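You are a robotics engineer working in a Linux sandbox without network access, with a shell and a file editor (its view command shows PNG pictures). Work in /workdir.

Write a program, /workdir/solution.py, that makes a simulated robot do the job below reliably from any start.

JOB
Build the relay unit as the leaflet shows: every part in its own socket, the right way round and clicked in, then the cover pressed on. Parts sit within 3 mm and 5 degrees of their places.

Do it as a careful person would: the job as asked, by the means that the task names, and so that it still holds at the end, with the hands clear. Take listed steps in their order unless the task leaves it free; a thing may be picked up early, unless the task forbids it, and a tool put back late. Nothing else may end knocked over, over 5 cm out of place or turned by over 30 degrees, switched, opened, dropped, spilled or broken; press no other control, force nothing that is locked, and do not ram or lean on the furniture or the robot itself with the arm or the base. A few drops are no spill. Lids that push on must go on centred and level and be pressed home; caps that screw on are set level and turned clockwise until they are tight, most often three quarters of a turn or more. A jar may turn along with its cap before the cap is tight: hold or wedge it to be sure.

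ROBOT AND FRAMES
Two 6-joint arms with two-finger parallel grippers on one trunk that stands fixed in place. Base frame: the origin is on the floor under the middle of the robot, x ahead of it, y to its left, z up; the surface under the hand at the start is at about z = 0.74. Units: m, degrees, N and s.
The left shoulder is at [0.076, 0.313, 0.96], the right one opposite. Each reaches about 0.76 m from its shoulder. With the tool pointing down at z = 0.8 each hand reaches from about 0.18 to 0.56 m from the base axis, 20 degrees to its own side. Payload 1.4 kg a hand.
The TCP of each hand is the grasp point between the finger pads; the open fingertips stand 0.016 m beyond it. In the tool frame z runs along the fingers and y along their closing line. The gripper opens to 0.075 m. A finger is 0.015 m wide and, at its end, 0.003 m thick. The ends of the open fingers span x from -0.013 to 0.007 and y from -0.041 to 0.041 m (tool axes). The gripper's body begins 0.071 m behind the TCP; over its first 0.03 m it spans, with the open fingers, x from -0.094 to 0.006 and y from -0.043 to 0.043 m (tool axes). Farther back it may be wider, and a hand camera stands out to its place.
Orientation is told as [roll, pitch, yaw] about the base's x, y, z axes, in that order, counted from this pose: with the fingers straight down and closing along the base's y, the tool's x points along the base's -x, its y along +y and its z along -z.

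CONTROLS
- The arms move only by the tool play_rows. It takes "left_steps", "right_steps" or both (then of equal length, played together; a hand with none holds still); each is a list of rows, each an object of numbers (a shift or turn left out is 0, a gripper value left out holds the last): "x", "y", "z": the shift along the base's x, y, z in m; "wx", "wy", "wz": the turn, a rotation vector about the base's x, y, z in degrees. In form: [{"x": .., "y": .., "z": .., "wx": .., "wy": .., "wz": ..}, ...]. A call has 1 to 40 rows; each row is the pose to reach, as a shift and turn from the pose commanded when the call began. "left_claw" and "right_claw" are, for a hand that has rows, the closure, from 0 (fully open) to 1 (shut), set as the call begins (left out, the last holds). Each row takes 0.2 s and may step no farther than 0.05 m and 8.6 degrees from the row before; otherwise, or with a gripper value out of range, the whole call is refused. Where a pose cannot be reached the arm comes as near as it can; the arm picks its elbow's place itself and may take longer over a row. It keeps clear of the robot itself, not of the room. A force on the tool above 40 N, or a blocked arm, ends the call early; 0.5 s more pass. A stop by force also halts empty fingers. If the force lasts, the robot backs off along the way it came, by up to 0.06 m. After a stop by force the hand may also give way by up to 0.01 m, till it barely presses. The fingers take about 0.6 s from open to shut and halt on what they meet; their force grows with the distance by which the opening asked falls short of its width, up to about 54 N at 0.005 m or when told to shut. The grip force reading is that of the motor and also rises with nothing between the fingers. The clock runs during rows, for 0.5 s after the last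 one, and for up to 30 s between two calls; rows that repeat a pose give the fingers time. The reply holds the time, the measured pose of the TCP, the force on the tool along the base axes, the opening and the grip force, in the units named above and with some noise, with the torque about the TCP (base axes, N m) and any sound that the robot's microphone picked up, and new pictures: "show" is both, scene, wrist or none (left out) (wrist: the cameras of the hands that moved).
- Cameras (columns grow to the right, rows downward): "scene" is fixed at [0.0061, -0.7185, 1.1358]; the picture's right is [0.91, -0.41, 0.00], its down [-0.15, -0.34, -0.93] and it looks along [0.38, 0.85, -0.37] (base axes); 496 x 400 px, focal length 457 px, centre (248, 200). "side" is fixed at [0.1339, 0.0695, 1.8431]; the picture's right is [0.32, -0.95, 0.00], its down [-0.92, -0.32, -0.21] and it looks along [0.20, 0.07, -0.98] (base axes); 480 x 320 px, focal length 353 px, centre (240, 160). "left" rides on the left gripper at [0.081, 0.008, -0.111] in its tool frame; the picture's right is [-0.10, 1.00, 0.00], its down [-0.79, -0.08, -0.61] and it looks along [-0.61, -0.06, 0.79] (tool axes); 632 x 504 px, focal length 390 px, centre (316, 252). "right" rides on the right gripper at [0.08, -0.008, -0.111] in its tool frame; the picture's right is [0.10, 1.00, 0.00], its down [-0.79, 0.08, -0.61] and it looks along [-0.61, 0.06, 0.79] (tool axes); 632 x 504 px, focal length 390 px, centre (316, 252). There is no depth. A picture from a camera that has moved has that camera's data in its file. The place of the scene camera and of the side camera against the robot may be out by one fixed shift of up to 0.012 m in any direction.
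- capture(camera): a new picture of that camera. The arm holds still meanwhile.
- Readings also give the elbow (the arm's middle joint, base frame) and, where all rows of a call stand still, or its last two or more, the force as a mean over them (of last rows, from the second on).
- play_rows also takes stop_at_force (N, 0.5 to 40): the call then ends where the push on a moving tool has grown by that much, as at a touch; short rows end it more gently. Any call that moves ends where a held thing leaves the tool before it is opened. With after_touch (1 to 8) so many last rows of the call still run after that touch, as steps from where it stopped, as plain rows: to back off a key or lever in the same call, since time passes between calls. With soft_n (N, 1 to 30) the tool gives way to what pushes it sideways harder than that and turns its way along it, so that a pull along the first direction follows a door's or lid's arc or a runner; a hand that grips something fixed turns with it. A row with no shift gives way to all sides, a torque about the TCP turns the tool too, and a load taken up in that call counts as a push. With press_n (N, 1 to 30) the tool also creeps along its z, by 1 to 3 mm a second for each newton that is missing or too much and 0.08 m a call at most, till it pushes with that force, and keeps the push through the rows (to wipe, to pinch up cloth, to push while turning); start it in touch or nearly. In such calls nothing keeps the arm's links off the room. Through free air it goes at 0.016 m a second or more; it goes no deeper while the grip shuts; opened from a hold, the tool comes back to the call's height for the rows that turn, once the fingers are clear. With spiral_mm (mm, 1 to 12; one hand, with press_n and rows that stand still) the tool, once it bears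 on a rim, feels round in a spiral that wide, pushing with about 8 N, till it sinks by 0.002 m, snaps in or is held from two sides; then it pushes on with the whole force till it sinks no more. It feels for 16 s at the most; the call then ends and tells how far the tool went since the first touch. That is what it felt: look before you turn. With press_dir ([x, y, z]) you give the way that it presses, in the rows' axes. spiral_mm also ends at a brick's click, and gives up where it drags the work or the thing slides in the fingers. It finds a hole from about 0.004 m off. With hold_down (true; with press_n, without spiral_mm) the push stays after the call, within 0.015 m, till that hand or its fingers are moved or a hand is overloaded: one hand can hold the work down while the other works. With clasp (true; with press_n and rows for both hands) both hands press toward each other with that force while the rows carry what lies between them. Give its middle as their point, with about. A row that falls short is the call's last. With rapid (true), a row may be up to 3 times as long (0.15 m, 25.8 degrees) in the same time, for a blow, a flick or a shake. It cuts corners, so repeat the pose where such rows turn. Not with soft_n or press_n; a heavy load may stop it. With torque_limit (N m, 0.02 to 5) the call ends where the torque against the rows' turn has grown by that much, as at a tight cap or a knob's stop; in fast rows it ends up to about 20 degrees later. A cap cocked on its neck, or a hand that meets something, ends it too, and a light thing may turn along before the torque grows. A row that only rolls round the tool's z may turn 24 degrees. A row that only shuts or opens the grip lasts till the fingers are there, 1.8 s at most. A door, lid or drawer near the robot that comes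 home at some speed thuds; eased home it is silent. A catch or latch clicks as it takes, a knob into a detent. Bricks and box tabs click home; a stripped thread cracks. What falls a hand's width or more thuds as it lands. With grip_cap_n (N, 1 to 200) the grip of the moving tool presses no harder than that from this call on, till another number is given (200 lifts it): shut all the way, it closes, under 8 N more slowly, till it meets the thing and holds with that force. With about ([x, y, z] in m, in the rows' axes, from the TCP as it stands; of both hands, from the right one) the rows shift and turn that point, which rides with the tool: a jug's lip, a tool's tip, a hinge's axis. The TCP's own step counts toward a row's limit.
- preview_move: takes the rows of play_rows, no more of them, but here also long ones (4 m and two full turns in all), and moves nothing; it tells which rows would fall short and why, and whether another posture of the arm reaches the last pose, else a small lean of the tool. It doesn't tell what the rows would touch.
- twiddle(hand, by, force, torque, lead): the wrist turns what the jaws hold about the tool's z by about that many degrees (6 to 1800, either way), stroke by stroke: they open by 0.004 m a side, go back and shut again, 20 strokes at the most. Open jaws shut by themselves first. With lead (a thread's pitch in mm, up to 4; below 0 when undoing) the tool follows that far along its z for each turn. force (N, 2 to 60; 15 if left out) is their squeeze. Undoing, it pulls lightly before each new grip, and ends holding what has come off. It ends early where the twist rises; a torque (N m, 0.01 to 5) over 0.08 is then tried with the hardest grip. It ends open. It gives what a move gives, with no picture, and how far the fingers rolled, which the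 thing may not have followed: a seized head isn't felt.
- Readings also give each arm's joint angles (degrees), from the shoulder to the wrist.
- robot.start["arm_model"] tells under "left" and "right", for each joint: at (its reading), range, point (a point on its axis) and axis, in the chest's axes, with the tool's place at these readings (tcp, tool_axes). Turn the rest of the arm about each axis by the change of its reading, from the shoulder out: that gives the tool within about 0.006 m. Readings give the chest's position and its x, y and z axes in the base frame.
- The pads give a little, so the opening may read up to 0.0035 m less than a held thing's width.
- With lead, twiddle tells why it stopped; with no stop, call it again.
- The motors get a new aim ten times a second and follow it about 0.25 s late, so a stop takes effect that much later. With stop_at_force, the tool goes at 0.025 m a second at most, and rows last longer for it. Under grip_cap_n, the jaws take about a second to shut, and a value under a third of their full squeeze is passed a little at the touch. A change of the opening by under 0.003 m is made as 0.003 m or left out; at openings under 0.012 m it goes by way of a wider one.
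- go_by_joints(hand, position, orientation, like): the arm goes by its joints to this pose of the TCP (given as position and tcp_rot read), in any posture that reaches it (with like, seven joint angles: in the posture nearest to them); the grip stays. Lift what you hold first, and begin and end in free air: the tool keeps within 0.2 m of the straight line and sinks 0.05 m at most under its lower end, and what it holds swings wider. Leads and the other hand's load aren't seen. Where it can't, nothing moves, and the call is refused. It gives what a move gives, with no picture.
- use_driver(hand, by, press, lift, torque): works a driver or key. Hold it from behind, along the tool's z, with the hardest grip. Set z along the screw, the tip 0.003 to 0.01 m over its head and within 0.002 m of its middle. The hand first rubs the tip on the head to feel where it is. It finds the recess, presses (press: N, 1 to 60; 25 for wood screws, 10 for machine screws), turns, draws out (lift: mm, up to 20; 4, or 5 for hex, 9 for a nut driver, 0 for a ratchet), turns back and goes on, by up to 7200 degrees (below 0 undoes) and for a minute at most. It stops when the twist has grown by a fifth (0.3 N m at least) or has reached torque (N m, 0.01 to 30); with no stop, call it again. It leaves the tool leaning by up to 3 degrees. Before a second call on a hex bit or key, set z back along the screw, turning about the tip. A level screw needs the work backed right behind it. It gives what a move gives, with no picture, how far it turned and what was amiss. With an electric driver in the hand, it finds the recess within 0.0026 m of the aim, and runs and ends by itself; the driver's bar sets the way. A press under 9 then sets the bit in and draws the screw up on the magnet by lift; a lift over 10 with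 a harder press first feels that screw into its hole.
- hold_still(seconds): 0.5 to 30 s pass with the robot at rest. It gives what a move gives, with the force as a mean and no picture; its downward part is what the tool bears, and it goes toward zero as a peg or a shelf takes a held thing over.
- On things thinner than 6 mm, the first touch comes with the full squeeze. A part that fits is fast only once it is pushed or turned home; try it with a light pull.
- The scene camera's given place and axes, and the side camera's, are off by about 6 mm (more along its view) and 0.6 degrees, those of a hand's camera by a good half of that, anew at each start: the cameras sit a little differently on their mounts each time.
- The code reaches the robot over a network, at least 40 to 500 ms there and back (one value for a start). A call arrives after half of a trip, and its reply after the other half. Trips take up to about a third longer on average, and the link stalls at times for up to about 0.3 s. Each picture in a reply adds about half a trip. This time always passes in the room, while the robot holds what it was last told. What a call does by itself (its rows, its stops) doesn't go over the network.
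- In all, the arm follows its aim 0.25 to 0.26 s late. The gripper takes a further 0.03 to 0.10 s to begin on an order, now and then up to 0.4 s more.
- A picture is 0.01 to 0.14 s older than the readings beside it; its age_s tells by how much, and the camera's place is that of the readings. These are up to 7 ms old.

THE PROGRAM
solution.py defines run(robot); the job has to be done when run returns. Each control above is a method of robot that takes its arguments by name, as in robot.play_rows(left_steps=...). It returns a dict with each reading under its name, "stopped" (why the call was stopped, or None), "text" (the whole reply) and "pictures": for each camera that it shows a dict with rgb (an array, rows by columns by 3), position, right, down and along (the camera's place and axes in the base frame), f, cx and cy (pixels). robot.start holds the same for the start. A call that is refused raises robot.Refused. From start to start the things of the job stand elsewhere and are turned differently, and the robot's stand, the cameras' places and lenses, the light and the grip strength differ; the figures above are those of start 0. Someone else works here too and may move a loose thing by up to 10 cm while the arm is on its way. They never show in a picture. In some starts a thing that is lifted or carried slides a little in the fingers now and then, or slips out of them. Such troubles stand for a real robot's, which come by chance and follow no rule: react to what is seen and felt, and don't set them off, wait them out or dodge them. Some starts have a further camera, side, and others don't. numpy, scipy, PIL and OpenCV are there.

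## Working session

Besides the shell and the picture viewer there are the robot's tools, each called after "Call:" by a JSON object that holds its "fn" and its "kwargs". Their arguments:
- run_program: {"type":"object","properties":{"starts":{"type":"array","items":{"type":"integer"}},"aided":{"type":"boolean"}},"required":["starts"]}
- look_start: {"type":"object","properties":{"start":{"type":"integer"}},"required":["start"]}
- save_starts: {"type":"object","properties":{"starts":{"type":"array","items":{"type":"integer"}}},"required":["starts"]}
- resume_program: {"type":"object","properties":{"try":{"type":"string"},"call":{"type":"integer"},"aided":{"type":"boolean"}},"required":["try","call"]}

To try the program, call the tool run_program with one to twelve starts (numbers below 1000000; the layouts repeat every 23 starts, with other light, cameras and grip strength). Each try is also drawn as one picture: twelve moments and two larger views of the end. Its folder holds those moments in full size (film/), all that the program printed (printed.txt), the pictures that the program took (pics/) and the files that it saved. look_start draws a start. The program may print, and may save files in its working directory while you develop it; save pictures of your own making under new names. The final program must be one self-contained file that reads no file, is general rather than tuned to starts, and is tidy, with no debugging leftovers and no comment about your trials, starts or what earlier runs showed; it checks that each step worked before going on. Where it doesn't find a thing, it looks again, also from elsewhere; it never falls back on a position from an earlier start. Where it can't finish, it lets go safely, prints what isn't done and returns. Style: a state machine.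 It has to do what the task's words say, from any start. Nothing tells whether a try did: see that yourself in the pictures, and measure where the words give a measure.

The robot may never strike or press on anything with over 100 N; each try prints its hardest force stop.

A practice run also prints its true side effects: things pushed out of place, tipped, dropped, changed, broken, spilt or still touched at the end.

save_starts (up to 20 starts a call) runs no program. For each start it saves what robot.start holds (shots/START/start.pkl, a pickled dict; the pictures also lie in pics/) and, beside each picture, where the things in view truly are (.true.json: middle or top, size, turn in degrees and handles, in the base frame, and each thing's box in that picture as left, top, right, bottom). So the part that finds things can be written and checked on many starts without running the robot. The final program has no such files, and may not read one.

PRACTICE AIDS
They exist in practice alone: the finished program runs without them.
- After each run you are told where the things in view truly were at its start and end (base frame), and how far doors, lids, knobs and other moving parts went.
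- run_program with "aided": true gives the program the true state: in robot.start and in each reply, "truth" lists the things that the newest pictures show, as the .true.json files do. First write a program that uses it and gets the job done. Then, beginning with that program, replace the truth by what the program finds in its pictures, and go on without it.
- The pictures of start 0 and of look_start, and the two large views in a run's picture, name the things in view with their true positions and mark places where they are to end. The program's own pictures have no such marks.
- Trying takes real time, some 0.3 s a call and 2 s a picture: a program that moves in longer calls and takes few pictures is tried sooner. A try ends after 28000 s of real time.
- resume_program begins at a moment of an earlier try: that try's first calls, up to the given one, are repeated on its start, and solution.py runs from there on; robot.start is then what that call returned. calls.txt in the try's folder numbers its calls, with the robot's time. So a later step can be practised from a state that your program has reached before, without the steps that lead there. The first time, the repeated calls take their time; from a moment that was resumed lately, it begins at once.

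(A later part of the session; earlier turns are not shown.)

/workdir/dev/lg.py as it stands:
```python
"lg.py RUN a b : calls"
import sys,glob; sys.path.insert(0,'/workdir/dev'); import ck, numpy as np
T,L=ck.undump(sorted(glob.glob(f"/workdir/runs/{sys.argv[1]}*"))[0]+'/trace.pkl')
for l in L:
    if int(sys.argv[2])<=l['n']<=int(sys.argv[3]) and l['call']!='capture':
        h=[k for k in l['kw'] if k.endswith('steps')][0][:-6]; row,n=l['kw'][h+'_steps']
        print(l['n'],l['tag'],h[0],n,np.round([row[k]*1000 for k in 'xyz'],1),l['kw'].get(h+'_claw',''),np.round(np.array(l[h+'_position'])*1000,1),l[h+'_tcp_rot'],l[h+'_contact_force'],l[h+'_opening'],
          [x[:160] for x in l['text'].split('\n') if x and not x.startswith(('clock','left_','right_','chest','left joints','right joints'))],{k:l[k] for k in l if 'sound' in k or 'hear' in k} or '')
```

```bash
cd /workdir; cat src/h_scene.py src/j_plan.py
```

```text
from g_parts import *

# ----------------------------------------------------------------------------- what is where


FURNITURE = [box(3000, 3000, TABLE - 200, TABLE), box(308, 860, 860, 895, 4), box(90, 90, 895, 1000, 60, 300),
             box(90, 90, 895, 1000, 60, -300)]


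def turned(kind, pose, rot):
    """A thing's pose after a turn about its middle."""
    middle = carry(pose, kind.shape.middle)
    return frame(rot, middle - rot @ middle) @ pose


def levelled(kind, pose, stands):
    """The nearest pose in which a thing lies flat, in one of some ways."""
    up = max((pose[:3, :3] @ RESTING[stand][2, :3] for stand in stands), key=lambda up: up[2])
    return turned(kind, pose, turn(unit(np.cross(up, UP)) * math.acos(min(1, up[2]))))


class Thing:
    def __init__(self, kind, pose):
        self.kind, self.pose = kind, pose
        self.seated = self.in_hand = False

    @property
    def middle(self):
        return carry(self.pose, self.kind.shape.middle)

    def solids(self):
        return [solid.at(self.pose) for solid in self.kind.solids]


class Part(Thing):
    """A small part, with all the guesses that may still explain it."""

    def __init__(self, guesses):
        super().__init__(None, None)
        self.settle(guesses)

    def settle(self, guesses):
        self.guesses = []
        for guess in sorted(guesses, key=lambda guess: -guess.score):
            if all(not guess.same(other) for other in self.guesses):
                self.guesses.append(guess)
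        best = self.guesses[0]
        self.guesses = [guess for guess in self.guesses[:6] if guess.score > best.score - 900]
        self.kind, self.pose = best.kind, best.pose
        self.lead = min([best.score - guess.score for guess in self.guesses[1:]], default=900)
        self.plausible = best.quality > 0.6 and best.latest > 0


def balance(view):
    """Set a view's colour gain from the mat in it; tell whether it showed enough of the mat."""
    colours = view.smooth[::4, ::4][view.free()[::4, ::4] > 0]
    red, green, blue = colours.T
    colours = colours[(blue > 1.08 * red) & (blue < 1.7 * red) & (green > 100)]
    if len(colours) > 1500:
        gain = np.median(colours, 0) / MAT
        view.gain = gain / math.sqrt(gain.mean())
    return len(colours) > 1500


class Scene:
    """The fixtures on the bench and the loose things, as far as they are known."""

    TRAYS = ((LEFT_TRAY, 70, 283), (RIGHT_TRAY, 65, -278))

    def __init__(self):
        self.calibration = Calibration()
        self.fixtures, self.things, self.mat = {}, [], None

    def everything(self, but=()):
        return [thing for thing in [*self.fixtures.values(), *self.things] if thing not in but]

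    def shapes(self, but=()):
        return [(thing.kind.shape, thing.pose) for thing in self.everything(but)]

    def solids(self, but=()):
        return [solid for thing in self.everything(but) for solid in thing.solids()]

    def floors(self, points):
        """Height of what a part would lie on at each point."""
        heights = np.arange(TABLE + 60, TABLE - 0.1, -0.5)
        lines = (points[:, None] * (1, 1, 0) + heights[:, None] * UP).reshape(-1, 1, 3)
        solids = FURNITURE[:1] + self.solids([thing for thing in self.things if thing.kind.small])
        return heights[(clearance(lines, 0.0, solids, 1.0).reshape(len(points), -1) < 0.01).argmax(1)]

    def floor(self, point):
        return self.floors(point[None])[0]

    def place_views(self, views):
        for view in views:
            view.tool = self.calibration.true_pose(view.hand, view.joints)
            view.pose = view.tool @ inverse(view.mount)

    def recalibrate(self, views):
        self.calibration.solve()
        self.place_views(views)
        for name, pose in self.calibration.marks.items():
            self.fixtures[name].pose = pose

    def sight(self, view, name, mm, tries):
        """Find a fixture in a view, if enough of it is there, and note it for the calibration."""
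        fixture = self.fixtures[name]
        shape, pose = fixture.kind.shape, fixture.pose
        if self.calibration.has_seen(name, view) or share_seen(view, shape, pose) < 0.55:
            return
        fit = fit_widely(shape, pose, view, mm, mm / 4, 0.8, tries)
        if fit.quality > (0.77 if fixture.kind is NEST else 0.7) and fit.count > 100:
            self.calibration.sight(name, view, fit)

    def add_fixture(self, kind, pose):
        self.calibration.add_mark(kind.name, pose)
        self.fixtures[kind.name] = Thing(kind, self.calibration.marks[kind.name])

    def find_nest(self, views, hand):
        """Find the nest in one hand's views and get a first calibration of that arm from it."""
        own, known = [view for view in views if view.hand == hand], self.fixtures.get("nest")
        near, radius = (known.pose[:3, 3], 70) if known else ((480, 40, TABLE), 200)
        hints = [(*search_mosaic(mosaic([view]), NEST.shape, near, radius, range(-106, -73, 4)), view) for view in own]
        for pose, _, view in sorted(hints, key=lambda hint: -hint[1])[:8]:
            fit = fit_widely(NEST.shape, pose, view, 8, 2, 0.8, 8)
            if fit.quality > 0.77 and share_seen(view, NEST.shape, fit.pose) > 0.5:
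                if not known:
                    self.add_fixture(NEST, fit.pose)
                self.calibration.sight("nest", view, fit)
                self.recalibrate(views)
                for other in own:
                    self.sight(other, "nest", 4, 3)
                    self.recalibrate(views)
                return True
        return False

    def find_fixtures(self, views):
        """Find the trays, the board's rest, the leaflet and the mat's outline, and calibrate on them."""
        nest, plan = self.fixtures["nest"].pose, mosaic(views)
        for kind, x, y in self.TRAYS:
            pose, score = search_mosaic(plan, kind.shape, (nest[0, 3] + x, nest[1, 3] + y, TABLE), 80, range(-120, -59, 3))
            if score > 0.45:
                self.add_fixture(kind, pose)
        for view in views:
            for name in self.calibration.marks:
                self.sight(view, name, 3, 2)
            self.recalibrate(views)
        self.find_rest(views)
        plan = mosaic(views, TABLE)
        leaflet = find_leaflet(plan, nest)
        if leaflet is None:
            leaflet = shift(nest[0, 3] + 185, nest[1, 3], TABLE) @ spin(2, -90)
        self.fixtures["leaflet"] = Thing(LEAFLET, leaflet)
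        grey, u, v = grey_and_tint(plan.smooth)
        level, a, b = grey_and_tint(MAT)
        matte = (np.hypot(u / grey - a / level, v / grey - b / level) < 0.07) & (grey > 0.7 * level) & plan.covered
        self.mat = cv2.convexHull(plan.ground(largest_patch(matte, 5), TABLE)[:, :2].astype(np.float32))

    def find_rest(self, views):
        near = carry(shift(*self.fixtures["nest"].pose[:2, 3]), (-129, 277, TABLE))
        pose, score = search_mosaic(mosaic(views), REST.shape, near, 80, range(-120, -59, 3))
        if score > 0.35:
            self.fixtures["rest"] = Thing(REST, pose)

    def replace(self, kind, pose):
        """Note where the only thing of a kind now is (None: unknown)."""
        self.things = [thing for thing in self.things if thing.kind is not kind]
        if pose is not None:
            self.things.append(Thing(kind, pose))
            return self.things[-1]

    def find_board(self, views):
        plan = mosaic(views, TABLE + 16)
        patch = largest_patch(cv2.blur(greenness(plan.smooth), (11, 11)) > 6, 15)
        if len(patch) > 500:
            near = plan.ground(patch.mean(0), TABLE + 16)
            pose, _ = search_mosaic(plan, BOARD.shape, near, 50, range(0, 360, 5), greenness)
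            for view in sorted(views, key=lambda view: -share_seen(view, BOARD.shape, pose))[:4]:
                for way in (pose, pose @ spin(2, 180)):
                    fit = fit_widely(BOARD.shape, way, view, 6, 4, 0.8, 5)
                    if fit.quality > 0.75:
                        return self.replace(BOARD, fit.pose)
        return self.replace(BOARD, None)

    def find_cover(self, views):
        """Look for two thin dark lines side by side."""
        others = self.shapes([thing for thing in self.things if thing.kind is COVER])
        best = Fit(None, None, 0.72, [])
        for pose in strip_pairs(views, others):
            for view in sorted(views, key=lambda view: -strips_shown(view, pose))[:2]:
                fit = fit_pose(COVER.shape, pose, [view], (10, 5, 3, 2), pose, stiffness((8, 4, 1.5), (0.5, 0.5, 4)), blind=2)
                if fit.quality > best.quality and fit.count > 40:
                    best = fit
            if best.quality > 0.8:
                break
        return self.replace(COVER, best.pose)

    def on_mat(self, point):
        """How far inside the mat's outline a point lies."""
        return cv2.pointPolygonTest(self.mat, (float(point[0]), float(point[1])), True)

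    def blobs(self, view, but=()):
        """Patches of a part's colour that no known thing explains, as (area, colour, point on the bench)."""
        small = view.shrunk(2)
        paints = expected_paints(small, self.shapes(but), (0, 0, *small.size))
        rgb, names = small.smooth / small.gain, list(PAINT)
        hidden = widen((paints == -2) | (paints == names.index("paper")), 3)
        masks = {}
        for colour in ("orange", "blue", "red", "yellow", "green"):
            similar = np.nonzero(likeness(list(PAINT.values()), colour) > 0.02)[0]
            masks[colour] = (likeness(rgb, colour) > 0.55) & ~widen(np.isin(paints, similar), 3) & ~hidden
        grey = cv2.cvtColor(view.smooth, cv2.COLOR_RGB2GRAY)
        ripple = cv2.resize(np.abs(grey - cv2.GaussianBlur(grey, (0, 0), 1.5)), paints.shape[::-1], interpolation=cv2.INTER_AREA)
        hidden |= widen(np.isin(paints, [names.index("frame"), names.index("finger")]), 2)
        plain = ~widen(np.any(list(masks.values()), 0) | hidden, 2) & ~widen(cv2.Laplacian(paints.astype(np.float32), -1) != 0, 1)
        masks["fin"] = cv2.blur(((ripple > 3) & plain & (likeness(rgb, "metal") > 0.3)).astype(np.float32), (7, 7)) > 0.5
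        found = []
        for colour, mask in masks.items():
            _, _, stats, centres = cv2.connectedComponentsWithStats(cv2.morphologyEx(mask.astype(np.uint8), cv2.MORPH_CLOSE, None))
            for (*_, pixels), centre in zip(stats[1:], centres[1:]):
                point = small.ground(centre, TABLE + 10)
                distance = np.linalg.norm(point - view.pose[:3, 3])
                area = pixels * (carry(inverse(view.pose), point)[2] / small.focal) ** 2
                if 35 < area < 2500 and pixels > 8 and distance < 650 and self.on_mat(point) > (5 if colour == "fin" else -15):
                    found.append((area, colour, point))
        return found

    def evidence(self, view, middle, radius, but):
        return Evidence(view, middle, radius, self.shapes(but))

    def identify(self, view, colour, point, closely):
        """The guesses that explain a patch of colour, the best first."""
        kinds = [kind for kind in SMALL_KINDS if kind.colour == colour or (kind.colour, colour) == ("orange", "yellow")]
        pixel = view.project(point)
        floor = self.floor(view.ground(pixel, self.floor(point) + 8))
        evidence = self.evidence(view, view.ground(pixel, floor + 8), max(kind.radius for kind in kinds), ())
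        if not evidence.valid or evidence.shown < 0.9 or (colour == "fin" and evidence.odd > 0.15):
            return []
        guesses = []
        for kind in kinds:
            for pose in lying_poses(kind, evidence, floor, closely):
                guess = Guess(kind, pose, about_middle(kind, pose, (8, 8, 3), (8, 8, 15)))
                guesses.append(guess.follow(view, evidence, 0.1, False))
        return guesses

    def find_parts(self, view, centre, radius, closely):
        """Add the parts that a view shows round a point and that aren't known yet."""
        tried = []
        while True:
            blobs = [(area, colour, point) for area, colour, point in self.blobs(view)
                     if np.linalg.norm((point - centre)[:2]) < radius
                     and all(colour != old or np.linalg.norm(point - place) > 10 for old, place in tried)]
            if not blobs:
                return
            _, colour, point = max(blobs, key=lambda blob: blob[0] * (0.05 if blob[1] == "fin" else 1))
            tried.append((colour, point))
            guesses = self.identify(view, colour, point, closely)
            if guesses:
                part = Part(guesses)
                if part.plausible and all(np.linalg.norm(part.middle - other.middle) > 9 for other in self.things):
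                    self.rest(part, view)
                    self.things.append(part)

    def review(self, part, view):
        """Weigh a part's guesses by one more view; tell whether the view shows it."""
        evidence = self.evidence(view, part.middle, part.kind.radius, [part])
        if not evidence.valid:
            return False
        part.settle([guess.follow(view, evidence, 1.5, True) for guess in part.guesses])
        self.rest(part, view)
        return part.plausible

    def in_sight(self, thing, view):
        """Whether no other known thing stands between a camera and a thing."""
        line = thing.middle + unit(view.pose[:3, 3] - thing.middle) * np.linspace(6, 120, 40)[:, None]
        return clearance(line[None], 0.0, self.solids([thing]), 5.0)[0] > 1.5

    def refresh(self, view):
        """Forget the loose parts that a view ought to show and doesn't, and add those that are new."""
        for thing in [thing for thing in self.things if thing.kind.small and not thing.seated and not thing.in_hand]:
            if np.linalg.norm(thing.middle - view.pose[:3, 3]) < 330 and self.in_sight(thing, view):
                evidence = self.evidence(view, thing.middle, thing.kind.radius, [thing])
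                if evidence.valid and evidence.shown > 0.9:
                    score, pose = evidence.slide(thing.kind.shape, thing.pose)
                    if score < 0 or apart(pose, thing.pose)[0] > 6:
                        trace("gone", view, thing.kind.shape, thing.pose, score)  # dev
                        self.things.remove(thing)
        self.find_parts(view, view.pose[:3, 3], 300, False)

    def rest(self, thing, view):
        """Lay a thing flat, if it nearly lies so, and move a part along a view's ray till it lies on what is under it."""
        flat = levelled(thing.kind, thing.pose, thing.kind.stands)
        if apart(flat, thing.pose)[1] < (6 if thing.kind.small else 1.5):
            thing.pose = flat
        if thing.kind.small and thing.pose[2, 2] < 0.95:
            points, ray = carry(thing.pose, thing.kind.skin), thing.middle - view.pose[:3, 3]
            lowest = points[:, 2].min()
            rise = min(self.floors(points[points[:, 2] < lowest + 2]) - lowest, key=lambda rise: abs(rise - 1))
            if -2.5 < rise < 4:
< truncated lines 299-367 >
...     width = giver.opened(theirs) if theirs else giver.width
        gaps = gripper_distance(gripper_points(poses, widths), width) - CLOUD_PLAY
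        if gap == 0:
            gaps = np.minimum(gaps, gripper_distance(gripper_points(inverses(poses), width), widths) - CLOUD_PLAY)
        room[left] = np.minimum(room[left], gaps.min(1, initial=8.0))
    return room


class Plan:
    """An arm's grasp of a thing, the state that follows, the pose to bring the thing to, and the other arm's grasp."""

    def __init__(self, cost=np.inf, arm=None, grasp=None, state=None, pose=None, taker=None):
        self.cost, self.arm, self.grasp, self.state, self.pose, self.taker = cost, arm, grasp, state, pose, taker


class Planner:
    """Finds the cheapest way to get one thing into its seat; with less care it takes narrower margins."""

    HAND_OVER, SET_DOWN = 1.5, 2.5
    MEETING_TURNS = np.array([spin(2, yaw) @ spin(0, roll) @ spin(1, pitch) for yaw in range(-45, 46, 15)
                              for roll in range(-45, 46, 15) for pitch in range(0, 360, 15)])

    def __init__(self, scene, arms, thing, seat, care=1.0):
        self.scene, self.arms, self.kind, self.seat, self.care = scene, arms, thing.kind, seat, care
        self.solids = FURNITURE + scene.solids([thing])
        self.grasps = grasps_of(self.kind)
        self.known = {}

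    def remember(self, key, make):
            self.known[key] = make()

    def posture(self, arm, poses, backs):
        """Cost of the arm's posture and of its camera's view, at poses and on the way there."""
        eye = unit(poses[:, :3, :3] @ (inverse(arm.mount)[:3, 3] - TIP))
        costs = np.maximum(arm.strain(poses, self.care), arm.strain(moved(poses, backs), self.care) / 2)
        costs += 6 * np.maximum(0.6 - eye[:, 2], 0) ** 2
        return np.where(poses[:, 2, 2] < -0.5, costs + 2.5 * (1 + poses[:, 2, 2]), np.inf)

    def pick_costs(self, arm, pose, grasps, lying=None):
        """Cost of taking the thing from a pose, or of setting it down there, by each grasp, and how far to open.

        If it is lying otherwise, the closing fingers have to turn it into that pose.
        """
        poses, spans = pose @ grasps.pose, grasps.width
        if lying is not None:
            spans = 2 * np.abs(carry_all(inverses(poses) @ lying, self.kind.skin)[..., 1]).max(1)
        costs, openings = self.posture(arm, poses, 30 * way_out(poses)) + grasps.cost, np.zeros(len(poses))
        solids = self.solids + [solid.at(pose if lying is None else lying) for solid in self.kind.solids]
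        good = np.nonzero(np.isfinite(costs))[0]
        costs[good] += tight(arm.room(moved(poses[good], 2.2 * UP), grasps.width[good], self.solids, 6.0), 1.2) / 2
        good = np.nonzero(np.isfinite(costs))[0]
        extra = np.full(len(good), np.inf)
        for by in (14, 9, 6):
            some = np.nonzero(extra > (4 / by) ** 2)[0]
            places, opened = poses[good[some]], np.clip(spans[good[some]] + by, LEAST_OPENING, OPEN)
            rooms = [arm.room(moved(places, 2.2 * UP + gap * way_out(places)), opened, solids, 6.0) for gap in (0, 14)]
            cost = tight(np.minimum(*rooms), 1.2) / 2 + (4 / by) ** 2
            better = cost < extra[some]
            extra[some[better]], openings[good[some[better]]] = cost[better], opened[better]
        costs[good] += extra
        return costs, openings

    def place_costs(self, arm, grasps):
        """Cost of putting the thing into its seat by each grasp, and the seat's twin that has this cost."""
        table = []
        for twin in self.kind.twins:
            poses = self.seat @ twin @ grasps.pose
            lever = np.linalg.norm(grasps.touch[:, :2], axis=1) / (0.4 * self.kind.radius)
            costs = self.posture(arm, poses, (self.kind.depth + 22) * UP) + grasps.cost + lever ** 2
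            for openings, lift in ((grasps.width, 0), (grasps.opened(6), 0), (grasps.opened(6), 14)):
                good = np.nonzero(np.isfinite(costs))[0]
                room = arm.room(moved(poses[good], lift * UP), openings[good], self.solids, 8.0)
                costs[good] += tight(room, 1.2, self.care) / 2
            table.append(costs)
        return np.min(table, 0), np.argmin(table, 0)

    def meeting(self, arm, giver, taker):
        """Cost and pose of the thing at which the other arm can take it over."""
        other = self.arms[OTHER[arm.name]]
        across = unit(SIDE[arm.name] * (taker.pose[:3, 2] - giver.pose[:3, 2]))
        square = unit(np.cross(across, giver.pose[:3, 0] + 0.3 * giver.pose[:3, 1]))
        turns = self.MEETING_TURNS @ frame([square, across, np.cross(square, across)]) @ shift(*-self.kind.shape.middle)
        poses = np.concatenate([shift(x, y, TABLE + z) @ turns for x, y, z in (
            (330, 0, 80), (330, 0, 130), (330, 0, 190), (400, 0, 130), (340, 70, 130), (340, -70, 130))])
        costs = (poses[:, 2, 3] - TABLE) / 400
        for hand, grasp, back in ((arm, giver, 0), (other, taker, 0), (arm, giver, 50), (other, taker, 60)):
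            good = np.nonzero(np.isfinite(costs))[0]
            costs[good] += hand.strain(poses[good] @ grasp.pose @ shift(z=-back)) / 2
        good = np.argsort(costs)[:min(250, np.isfinite(costs).sum())]
        if len(good) == 0:
            return np.inf, None
        own, theirs = poses[good] @ giver.pose, poses[good] @ taker.pose
        room = np.min([arm.room(own, giver.opened(8), self.solids, 40), other.room(theirs, taker.opened(9), self.solids, 40),
                       clearance(carry_all(poses[good], self.kind.skin), 0.0, self.solids, 40),
                       limb_room(arm, own, other, theirs)], 0)
        costs = costs[good] + tight(room, 14) / 2
        return costs.min(), poses[good[costs.argmin()]]

    def takers(self, arm):
        """Grasps by which an arm can insert the thing, and their costs."""
        def make():
            costs = self.place_costs(arm, self.grasps)[0]
            chosen = varied(self.grasps, costs, 300, 3.0)
            return self.grasps[chosen], costs[chosen]

        return self.remember(arm.name, make)

    def hand_over(self, arm, grasp):
        """The cheapest hand-overs from a grasp, as (cost without the meeting, taker) pairs."""
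        def make():
            takers, costs = self.takers(self.arms[OTHER[arm.name]])
            costs = costs + self.HAND_OVER + 1.5 * tight(pair_room(grasp, takers), 1.3)
            return [(costs[k], takers[k]) for k in varied(takers, costs, 5, 1e3)]

        return self.remember((arm.name, np.round(grasp.pose, 2).tobytes()), make)

    def onward(self, starts, best):
        """The cheapest plan that inserts or hands over, for (arm, grasps, costs so far) triples, if it beats best."""
        pairs = []
        for arm, grasps, costs in starts:
            ends, twins = self.place_costs(arm, grasps)
            i = np.argmin(costs + ends)
            if costs[i] + ends[i] < best.cost:
                best = Plan(costs[i] + ends[i], arm, grasps[i], "insert", self.seat @ self.kind.twins[twins[i]])
        for arm, grasps, costs in starts:
            least = self.takers(self.arms[OTHER[arm.name]])[1].min(initial=np.inf) + self.HAND_OVER
            for i in varied(grasps, costs, 120, 3.0):
                if costs[i] + least < min([best.cost] + [pair.cost + 1 for pair in pairs]):
                    pairs += [Plan(costs[i] + cost, arm, grasps[i], "hand over", None, taker)
                              for cost, taker in self.hand_over(arm, grasps[i])]
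        for plan in sorted(pairs, key=lambda pair: pair.cost)[:60]:
            if plan.cost + 0.3 < best.cost:
                key = (plan.arm.name, np.round(np.r_[plan.grasp.pose[:3, :3], plan.taker.pose[:3, :3]] * 9).astype(int).tobytes())
                cost, _ = self.remember(key, lambda: self.meeting(plan.arm, plan.grasp, plan.taker))
                plan.cost += cost
                best = min(best, plan, key=lambda one: one.cost)
        return best

    def picks(self, pose, lying=None):
        """For each arm that can take the thing from a pose: the arm, its grasps and their costs."""
        def make():
            some = self.grasps[(pose @ self.grasps.pose)[:, 2, 2] < -0.5]
            tips = gripper_points(pose @ some.pose, some.width)[:, CLOUD[:, 2] > 12, 2].min(1)
            rise = np.maximum(carry(pose, self.kind.skin)[:, 2].min() - tips, 0)
            upward = pose[2, :3] - (some.pose[:, :3, 1] @ pose[2, :3])[:, None] * some.pose[:, :3, 1]
            some = Grasps(self.kind, moved(some.pose, rise[:, None] * upward), some.grip)
            return some[some.cost < 5]

        grasps, starts = self.remember(np.round(pose[2, :3] + 2, 4).tobytes(), make), []
        for arm in self.arms.values():
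            costs = self.pick_costs(arm, pose, grasps, lying)[0]
            good = np.isfinite(costs)
            if good.any():
                starts.append((arm, grasps[good], costs[good]))
        return starts

    def rough_pick(self, pose):
        """The cheapest pick in which the fingers turn the thing; the plan's pose is the turned one."""
        best, level = Plan(), levelled(self.kind, pose, range(6))
        for degrees in (0, 13, -13, 26, -26, 38, -38):
            square = turned(self.kind, level, spin(2, degrees)[:3, :3])
            for arm, grasps, costs in self.picks(square, pose):
                axes = np.array([axis for axis, _ in self.kind.grips])[grasps.grip]
                slope = np.degrees(np.arcsin(np.abs(pose[2, axes])))
                costs = costs + (degrees / 22) ** 2 + (slope / 12) ** 2
                best = min(best, Plan(costs.min(), arm, grasps[costs.argmin()], "pick", square), key=lambda plan: plan.cost)
        return best

    def drag(self, pose):
        """The best way to pull a part elsewhere under the shut fingertips, as (arm, tool's pose, pull), or None."""
        points, middle = carry(pose, self.kind.skin), carry(pose, self.kind.shape.middle)
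        line = middle + np.arange(25, 0, -0.25)[:, None] * UP
        top = line[np.argmax(clearance(line[:, None], 0.0, [solid.at(pose) for solid in self.kind.solids], 1.0) < 0.5)]
        pulls = np.array([spin(2, angle)[:3, 0] * mm for angle in range(0, 360, 20) for mm in (18, 35, 55, 80, 110)])
        swept = points + UP * (1.5 + max(0, TABLE - points[:, 2].min()))
        obstacles, shares = self.solids[len(FURNITURE):], np.linspace(0.1, 1, 10)
        free = np.min([clearance(swept + share * pulls[:, None], 0.0, obstacles, 5.0) for share in shares], 0) > 0
        reach = np.min([np.linalg.norm((middle + pulls - shoulder(name))[:, :2], axis=1) for name in SIDE], 0)
        room = np.min([clearance(swept + pulls[:, None], 0.0, [solid for solid in obstacles if solid.high[2] > middle[2]], 16.0),
                       [self.scene.on_mat(point) - 10 for point in middle + pulls]], 0)
        gains = np.maximum(reach - 470, 0) / 25 + (16 - room) / 8 + np.linalg.norm(pulls, axis=1) / 150
        grid = np.array(list(itertools.product((-20, 0, 20), range(0, 66, 4), range(-110, 111, 22))))
        for pull in pulls[free][np.argsort(gains[free])[:10]]:
            options = []
            for arm in self.arms.values():
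                x, y, _ = middle - shoulder(arm.name)
                poses = spins(2, math.degrees(math.atan2(y, x)) + grid[:, 0]) @ spins(1, 180 - grid[:, 1]) @ spins(2, grid[:, 2])
                tips = gripper_points(poses, 0)[:, CLOUD[:, 2] > 12]
                poses = moved(poses, top - np.c_[(poses[:, :3, :3] @ TIP)[:, :2], tips[..., 2].min(1)])
                stations = [poses, moved(poses, pull / 2), moved(poses, pull), moved(poses, 12 * UP)]
                costs = np.max([arm.strain(places, 0.3) for places in stations], 0) + grid[:, 1] / 40
                good = np.nonzero(np.isfinite(costs))[0]
                costs[good] += tight(np.min([arm.room(places[good], 0, self.solids, 8.0) for places in stations], 0), 1.5)
                options.append((costs.min(), arm, poses[costs.argmin()]))
            cost, arm, start = min(options, key=lambda option: option[0])
            if np.isfinite(cost):
                return arm, start, pull
        return None

    def free_spots(self):
        """Places on the mat, within easy reach of both arms or of one, that have room round them."""
        points = np.array([(x, y, TABLE + 4) for x in range(240, 421, 15) for y in range(-240, 241, 15)
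                           if self.scene.on_mat((x, y)) > 25 + self.kind.radius / 2], float)
        room = clearance(points[:, None], self.kind.radius, self.solids[len(FURNITURE):], 45.0)
        spots = []
        for middle in (0, 110, -110):
            costs = tight(room, 6) + (45 - room) / 25 + (np.hypot(points[:, 0] - 300, points[:, 1] - middle) / 110) ** 2
            if np.isfinite(costs).any() and all(np.linalg.norm(points[costs.argmin()] - spot) > 50 for spot in spots):
                spots.append(points[costs.argmin()])
        return spots

    def set_downs(self, starts, best):
        """The cheapest plan that sets the thing down to be taken anew, if it beats best."""
        options = []
        for spot, stand, yaw in itertools.product(self.free_spots(), self.kind.stands, range(0, 360, 30)):
            pose = spin(2, yaw) @ RESTING[stand] @ shift(*-self.kind.shape.middle)
            pose = shift(spot[0], spot[1], TABLE - carry(pose, self.kind.shape.points)[:, 2].min()) @ pose
            for arm, grasps, costs in starts:
                chosen = varied(grasps, np.where((pose @ grasps.pose)[:, 2, 2] < -0.5, costs, np.inf), 25)
                if len(chosen):
                    totals = costs[chosen] + self.pick_costs(arm, pose, grasps[chosen])[0] / 2 + self.SET_DOWN
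                    options.append(Plan(totals.min(), arm, grasps[chosen[totals.argmin()]], "set down", pose))
        least = min(self.takers(arm)[1].min(initial=np.inf) for arm in self.arms.values()) + 0.5
        for plan in sorted(options, key=lambda option: option.cost)[:60]:
            if plan.cost + least < best.cost:
                rest = self.onward(self.picks(plan.pose), Plan(best.cost - plan.cost))
                if rest.arm:
                    plan.cost += rest.cost
                    best = plan
        return best

    def plan(self, starts):
        best = self.set_downs(starts, self.onward(starts, Plan()))
        if best.state == "hand over":
            best.pose = self.meeting(best.arm, best.grasp, best.taker)[1]
        return best


def varied(grasps, costs, count, cell=6.0):
    """Numbers of the cheapest grasps, the best first, of which no two have the same turn and nearly the same place."""
    order = np.argsort(costs)[:np.isfinite(costs).sum()]
    keys = np.c_[np.round(grasps.pose[order, :3, 1:3].reshape(-1, 6) * 9), np.round(grasps.touch[order] / cell)]
    return order[np.sort(np.unique(keys, axis=0, return_index=True)[1])[:count]]
```

```bash
cd /workdir; cat dev/devrun.py dev/sl.sh dev/st.py; ls runs | tail -5; python dev/st.py 027_start0 150 | sed -n 1,200p | cut -c1-150 | head -90
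```

```text
"dev runner with checkpoints"
import sys; sys.path.insert(0,'/workdir/src'); sys.path.insert(0,'/workdir/dev')
from m_job import *
import ck,time,traceback,a_base,collections
np.set_printoptions(precision=1,suppress=True,linewidth=170)
def run(robot,resume=None,until=None,hook=None,patient=True,limit=2500):
    spy=ck.Spy(robot); t0=time.time(); troubles=[]; row=0
    if resume:
        job,name,spy.n=ck.undump(resume,spy); state=getattr(job,name)
    else: job=Job(spy); state=job.survey
    def log(*a): print(*a,file=open('log.txt','a'))
    try:
        if hook: state=hook(job) or state
        while state and spy.n<limit:
            ck.dump((job,state.__name__,spy.n),f'ck/{spy.n}_{state.__name__}.pkl')
            if until and until(job,state.__name__): break
            spy.tag=state.__name__; n0=spy.n
            log(f'[{spy.n}] {time.time()-t0:.0f}s',state.__name__,job.step.kind.name if job.step else '')
            try: state=state(); row=row if spy.n==n0 or spy.tag=='recover' else 0
            except Trouble as trouble:
                log('TROUBLE',spy.n,spy.tag,trouble); troubles.append(spy.n); row+=1
                if not patient or row>8 or len(troubles)>40: break
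                state=job.recover
    except Exception: log(traceback.format_exc()); print(traceback.format_exc()[-300:])
    finally:
        ck.dump((a_base.TRACE,spy.log),'trace.pkl'); print('calls',spy.n,'troubles',len(troubles),'done',''.join('x' if s.thing else '-' for s in job.steps),'%.0fs'%(time.time()-t0))
#!/bin/bash
# sl.sh RUN from to [grep -v pattern]
awk -v a=$2 -v b=$3 '/^\[[0-9]+\]/{n=substr($1,2)+0} n>=a&&n<b' /workdir/runs/$1/log.txt | grep -v "${4:-zzzz}" | sed 's/  */ /g; s/\[ /[/g' | cut -c1-${5:-130}
"st.py RUN : compact story"
import sys,glob,re
for d in sorted(glob.glob(f'/workdir/runs/{sys.argv[1]}*')):
    out=[];last=None;kind=None
    for l in open(d+'/log.txt'):
        m=re.match(r'\[(\d+)\] \d+s (\w+) ?(.*)',l)
        if m:
            if m[2] in('choose','recover','hold','survey'): continue
            if m[3]!=kind: out.append('\n '+m[3]+':'); kind=m[3]
            out.append(f'{m[2][:4]}{m[1]}')
        elif l.startswith('TROUBLE'): out.append('!'+re.sub(r'\b(the|a|as they should|be)\b ?','',' '.join(l.split()[3:]))[:44].replace(kind or '#','~').strip()+'!')
        elif l.startswith('Traceback'): out.append('CRASH')
    o2=[]
    for x in out:
        k=re.sub(r'\d','',x)
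        if x[0]=='!' and [re.sub(r'\d','',y) for y in o2[-3:-1]]==[re.sub(r'\d','',o2[-1]),k]: o2.pop(); continue
        o2.append(x)
    s=' '.join(o2[:int(sys.argv[3]) if len(sys.argv)>3 else 999]); s='\n'.join(x[:int(sys.argv[2]) if len(sys.argv)>2 else 330] for x in s.split('\n'))
    print(d.split('/')[-1],s)
025_start12
026_start12
027_start0
027_start1
027_start7
027_start0 
 board: insp32 pick34 inse43 push57 
 orange relay: insp63 pick65 set_76 insp82 pick88 hand101 inse118 push126 
 blue relay: insp133 pick137 set_147 insp153 pick156 hand169 inse189 push197 insp205 pick207 hand221 inse241 push258 
 orange relay: insp265 pick271 hand284 inse313 push333 
 red fuse: insp341 pick346 hand362 inse388 push394 
 yellow fuse: insp401 sear403 insp420 !right arm was stopped: stopped in row 24 (ri! insp427 !right arm was stopped: stopped in row 3 (rig! insp428 se
 blue fuse: insp464 sear467 !no ~ is in sight! sear602 !right arm was stopped: stopped in row 3 (rig! sear640 insp642 insp651 insp660 insp669 insp678 
```

```bash
cd /workdir; dev/sl.sh 027_start0 394 470 "zzz" 200; python dev/lg.py 027_start0 400 432 | cut -c1-260; sed -n 395,430p runs/027_start0/calls.txt | cut -c1-200 | tail -12
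```

```text
[394] 412s push red fuse
 leant 9 0.42 [-6. 1.1 10. ] 4 []
 leant 17 -2.02 [-0.1 -0.1 16.7] 5 ['heard: snap']
 held 0.71 [0.3 0. -0.5 0. -0.3 -0. ]
 thing board 0.79 [0.6 -0.1 0.7 0. -0.1 -0. ]
 pushed [-0.6 0.2 0.7 0.7 0. 179.7]
 thing board 0.77 [-0.3 0.1 0.7 -0. 0.2 -0.1]
 thing red fuse 0.88 [-0.5 -1.1 2.4 -1.7 0.9 1. ]
 seated [0.5 0.1 0.5 0.8 2.3 -179.2]
[401] 419s choose red fuse
[401] 419s inspect yellow fuse
[403] 421s choose yellow fuse
[403] 421s search yellow fuse
[420] 447s choose yellow fuse
[420] 447s inspect yellow fuse
 first 63.36 0.89 [0. 1. 0.] [544.6 32.5 742.3]
 review 49.03 0.57 [-0. 1. -0.]
TROUBLE 427 inspect the right arm was stopped: stopped in row 24 (right hand): the arm was blocked (hand on something outside); the commanded pose is now the measured one
[427] 463s recover yellow fuse
[427] 463s choose yellow fuse
[427] 463s inspect yellow fuse
TROUBLE 428 inspect the right arm was stopped: stopped in row 3 (right hand): the held thing left the tool; the commanded pose is now the measured one
[428] 464s recover yellow fuse
[428] 464s choose yellow fuse
[428] 464s inspect yellow fuse
[431] 468s choose yellow fuse
[431] 468s search yellow fuse
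[433] 473s choose yellow fuse
[433] 473s inspect yellow fuse
 first 5.90 0.63 [-0.1 1. -0. ] [538.5 30.4 743.3]
 review 373.90 0.83 [-0. 1. -0.]
[437] 481s pick yellow fuse
[437] 481s drag yellow fuse
TROUBLE 437 drag there is no way to take the yellow fuse
[437] 481s recover yellow fuse
[439] 483s choose yellow fuse
[439] 483s inspect yellow fuse
 first 206.64 0.91 [0. 1. -0.] [546. 33. 742.3]
[441] 488s pick yellow fuse
 plan left set down 13.29 tilt 30.00 grasp 2.16 19.00 0.00
 thing yellow fuse 0.18 [0.5 -0.2 0.5 0.2 0.1 -0. ]
TROUBLE 444 pick the yellow fuse is not where it was
[444] 492s recover yellow fuse
[446] 493s choose yellow fuse
[446] 493s inspect yellow fuse
 first 128.27 0.91 [0. 1. -0.] [545.6 32.3 742.3]
 review 358.76 0.89 [0. 1. -0.]
[450] 498s pick yellow fuse
 plan left set down 13.26 tilt 30.00 grasp 2.16 19.00 0.00
 thing yellow fuse 0.24 [-0.7 -0.1 0.2 0.1 0.2 0.1]
TROUBLE 453 pick the yellow fuse is not where it was
[453] 503s recover yellow fuse
[455] 504s choose yellow fuse
[455] 504s inspect yellow fuse
 first 143.62 0.91 [0. 1. -0.] [545.6 32.5 742.3]
 review 465.88 0.89 [0. 1. -0.]
[459] 510s pick yellow fuse
 plan left set down 13.27 tilt 30.00 grasp 2.16 19.00 0.00
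 thing yellow fuse 0.25 [-0. -0.1 0.3 0.1 0.4 0.1]
TROUBLE 462 pick the yellow fuse is not where it was
[462] 514s recover yellow fuse
[464] 515s choose yellow fuse
[464] 515s inspect blue fuse
[467] 518s choose blue fuse
[467] 518s search blue fuse
TROUBLE 534 search no blue fuse is in sight
400 push l 6 [-0.4  1.5 31.7]  [472.4 220.6 819.3] [1.9, -2.2, -91.3] [0.1, 0.0, -1.3] 0.0129 [] 
402 inspect l 8 [  89.8 -176.8  -21.7]  [575.1  49.7 818. ] [21.5, -11.3, -117.5] [-2.3, 4.7, 2.8] 0.0129 [] 
404 search l 8 [-50.2 -10.4  46.9]  [515.3  39.2 848.1] [31.8, 4.1, -84.0] [3.2, -1.5, -0.7] 0.0129 [] 
406 search l 20 [-230.3  392.4   98.2]  [284.9 427.  947. ] [2.5, -2.3, 26.6] [1.2, 0.9, -0.9] 0.0129 [] 
407 search r 22 [ 261.7  452.  -101.1]  [573.  -20.4 885.1] [-34.0, -10.0, 94.3] [2.9, -7.9, 3.7] 0.0269 [] 
409 search r 22 [-286.4 -427.4   78.9]  [ 248.9 -408.6  928.7] [3.5, -2.5, -27.5] [-1.8, -0.9, 0.0] 0.0274 [] 
410 search l 16 [ 227.  -377.   -85.5]  [508.9  51.  863.5] [19.0, -14.9, -59.9] [-2.2, 2.6, 0.4] 0.0129 [] 
412 search l 16 [-223.6  379.4   87. ]  [287.9 431.  947.5] [2.6, -2.4, 27.3] [1.1, 1.8, -0.1] 0.0129 [] 
413 search r 24 [372.6 428.1 -98.1]  [637.5 -24.4 860.2] [-37.2, 3.7, 114.7] [4.1, -6.2, 8.2] 0.0272 [] 
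414 search r 1 [0. 0. 0.]  [637.3 -24.6 860. ] [-37.2, 3.8, 114.5] [-1.7, -9.2, 6.7] 0.0272 [] 
416 search r 13 [-261.6   15.6   -6.3]  [414.5  23.4 870.7] [-12.6, -42.0, 49.3] [6.0, -3.9, 10.1] 0.0266 [] 
418 search r 18 [-126.8 -447.3   89.4]  [ 231.4 -409.2  915. ] [5.4, 4.3, -27.9] [1.4, -0.2, -1.4] 0.0274 [] 
419 search l 12 [ 250.5 -189.3  -85.2]  [535.7 236.5 866.2] [4.9, -11.6, -39.7] [6.3, 0.0, 0.6] 0.0129 [] 
421 inspect r 3 [ 23.8 -13.2  21. ]  [ 254.9 -423.8  935.2] [1.6, 2.1, -28.5] [-1.4, 0.6, 0.0] 0.0274 [] 
422 inspect l 9 [ 1.000e-01 -2.284e+02 -5.560e+01]  [546.2  11.7 818.6] [19.3, -16.8, -92.1] [5.7, -2.3, 0.4] 0.0129 [] 
424 inspect l 19 [ 11.7  17.4 -14.2]  [546.9  26.7 796. ] [-15.8, -18.0, 31.0] [-1.3, 1.2, 0.2] 0.0129 [] 
426 inspect l 17 [-262.9  403.2  152.3]  [285.9 431.3 945.7] [2.6, -1.8, 27.5] [1.3, 0.3, -0.5] 0.0129 [] 
427 inspect r 24 [ 269.   448.7 -147.2]  [716.1 -97.2 996.5] [-66.0, 0.4, 106.7] [-13.6, -7.8, 2.8] 0.0288 ['stops so far: 1', 'stopped in row 24 (right hand): the arm was blocked (hand on something outside); the commanded pose is now the measured one'] 
428 inspect r 24 [-445.  -334.1  -46.5]  [ 695.  -169.1  959.9] [-55.0, -8.4, 98.5] [0.7, -0.6, -0.9] 0.0263 ['stops so far: 1', 'stopped in row 3 (right hand): the held thing left the tool; the commanded pose is now the measured one'] 
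429 inspect r 22 [-423.9 -262.2   -9.9]  [ 272.5 -427.3  954.1] [-1.6, 0.3, -28.2] [1.9, -0.2, 0.2] 0.0258 ['stops so far: 1'] 
430 inspect l 17 [ 271.5 -396.  -149.7]  [572.3  52.8 808.8] [-18.7, -15.4, 32.5] [-3.6, 7.0, 2.7] 0.0129 ['stops so far: 1'] 
432 search l 16 [-58.4 -19.6  58.9]  [510.3  19.7 858.2] [20.2, -14.9, -61.1] [-4.5, 6.8, -0.6] 0.0129 ['stops so far: 1'] 
419 681.4 s play_rows
420 681.5 s capture
421 685.1 s play_rows
422 687.4 s play_rows
423 687.5 s capture
424 697.1 s play_rows
425 697.1 s capture
426 701.5 s play_rows
427 707.2 s play_rows
428 708.8 s play_rows
429 713.8 s play_rows
430 717.8 s play_rows
```

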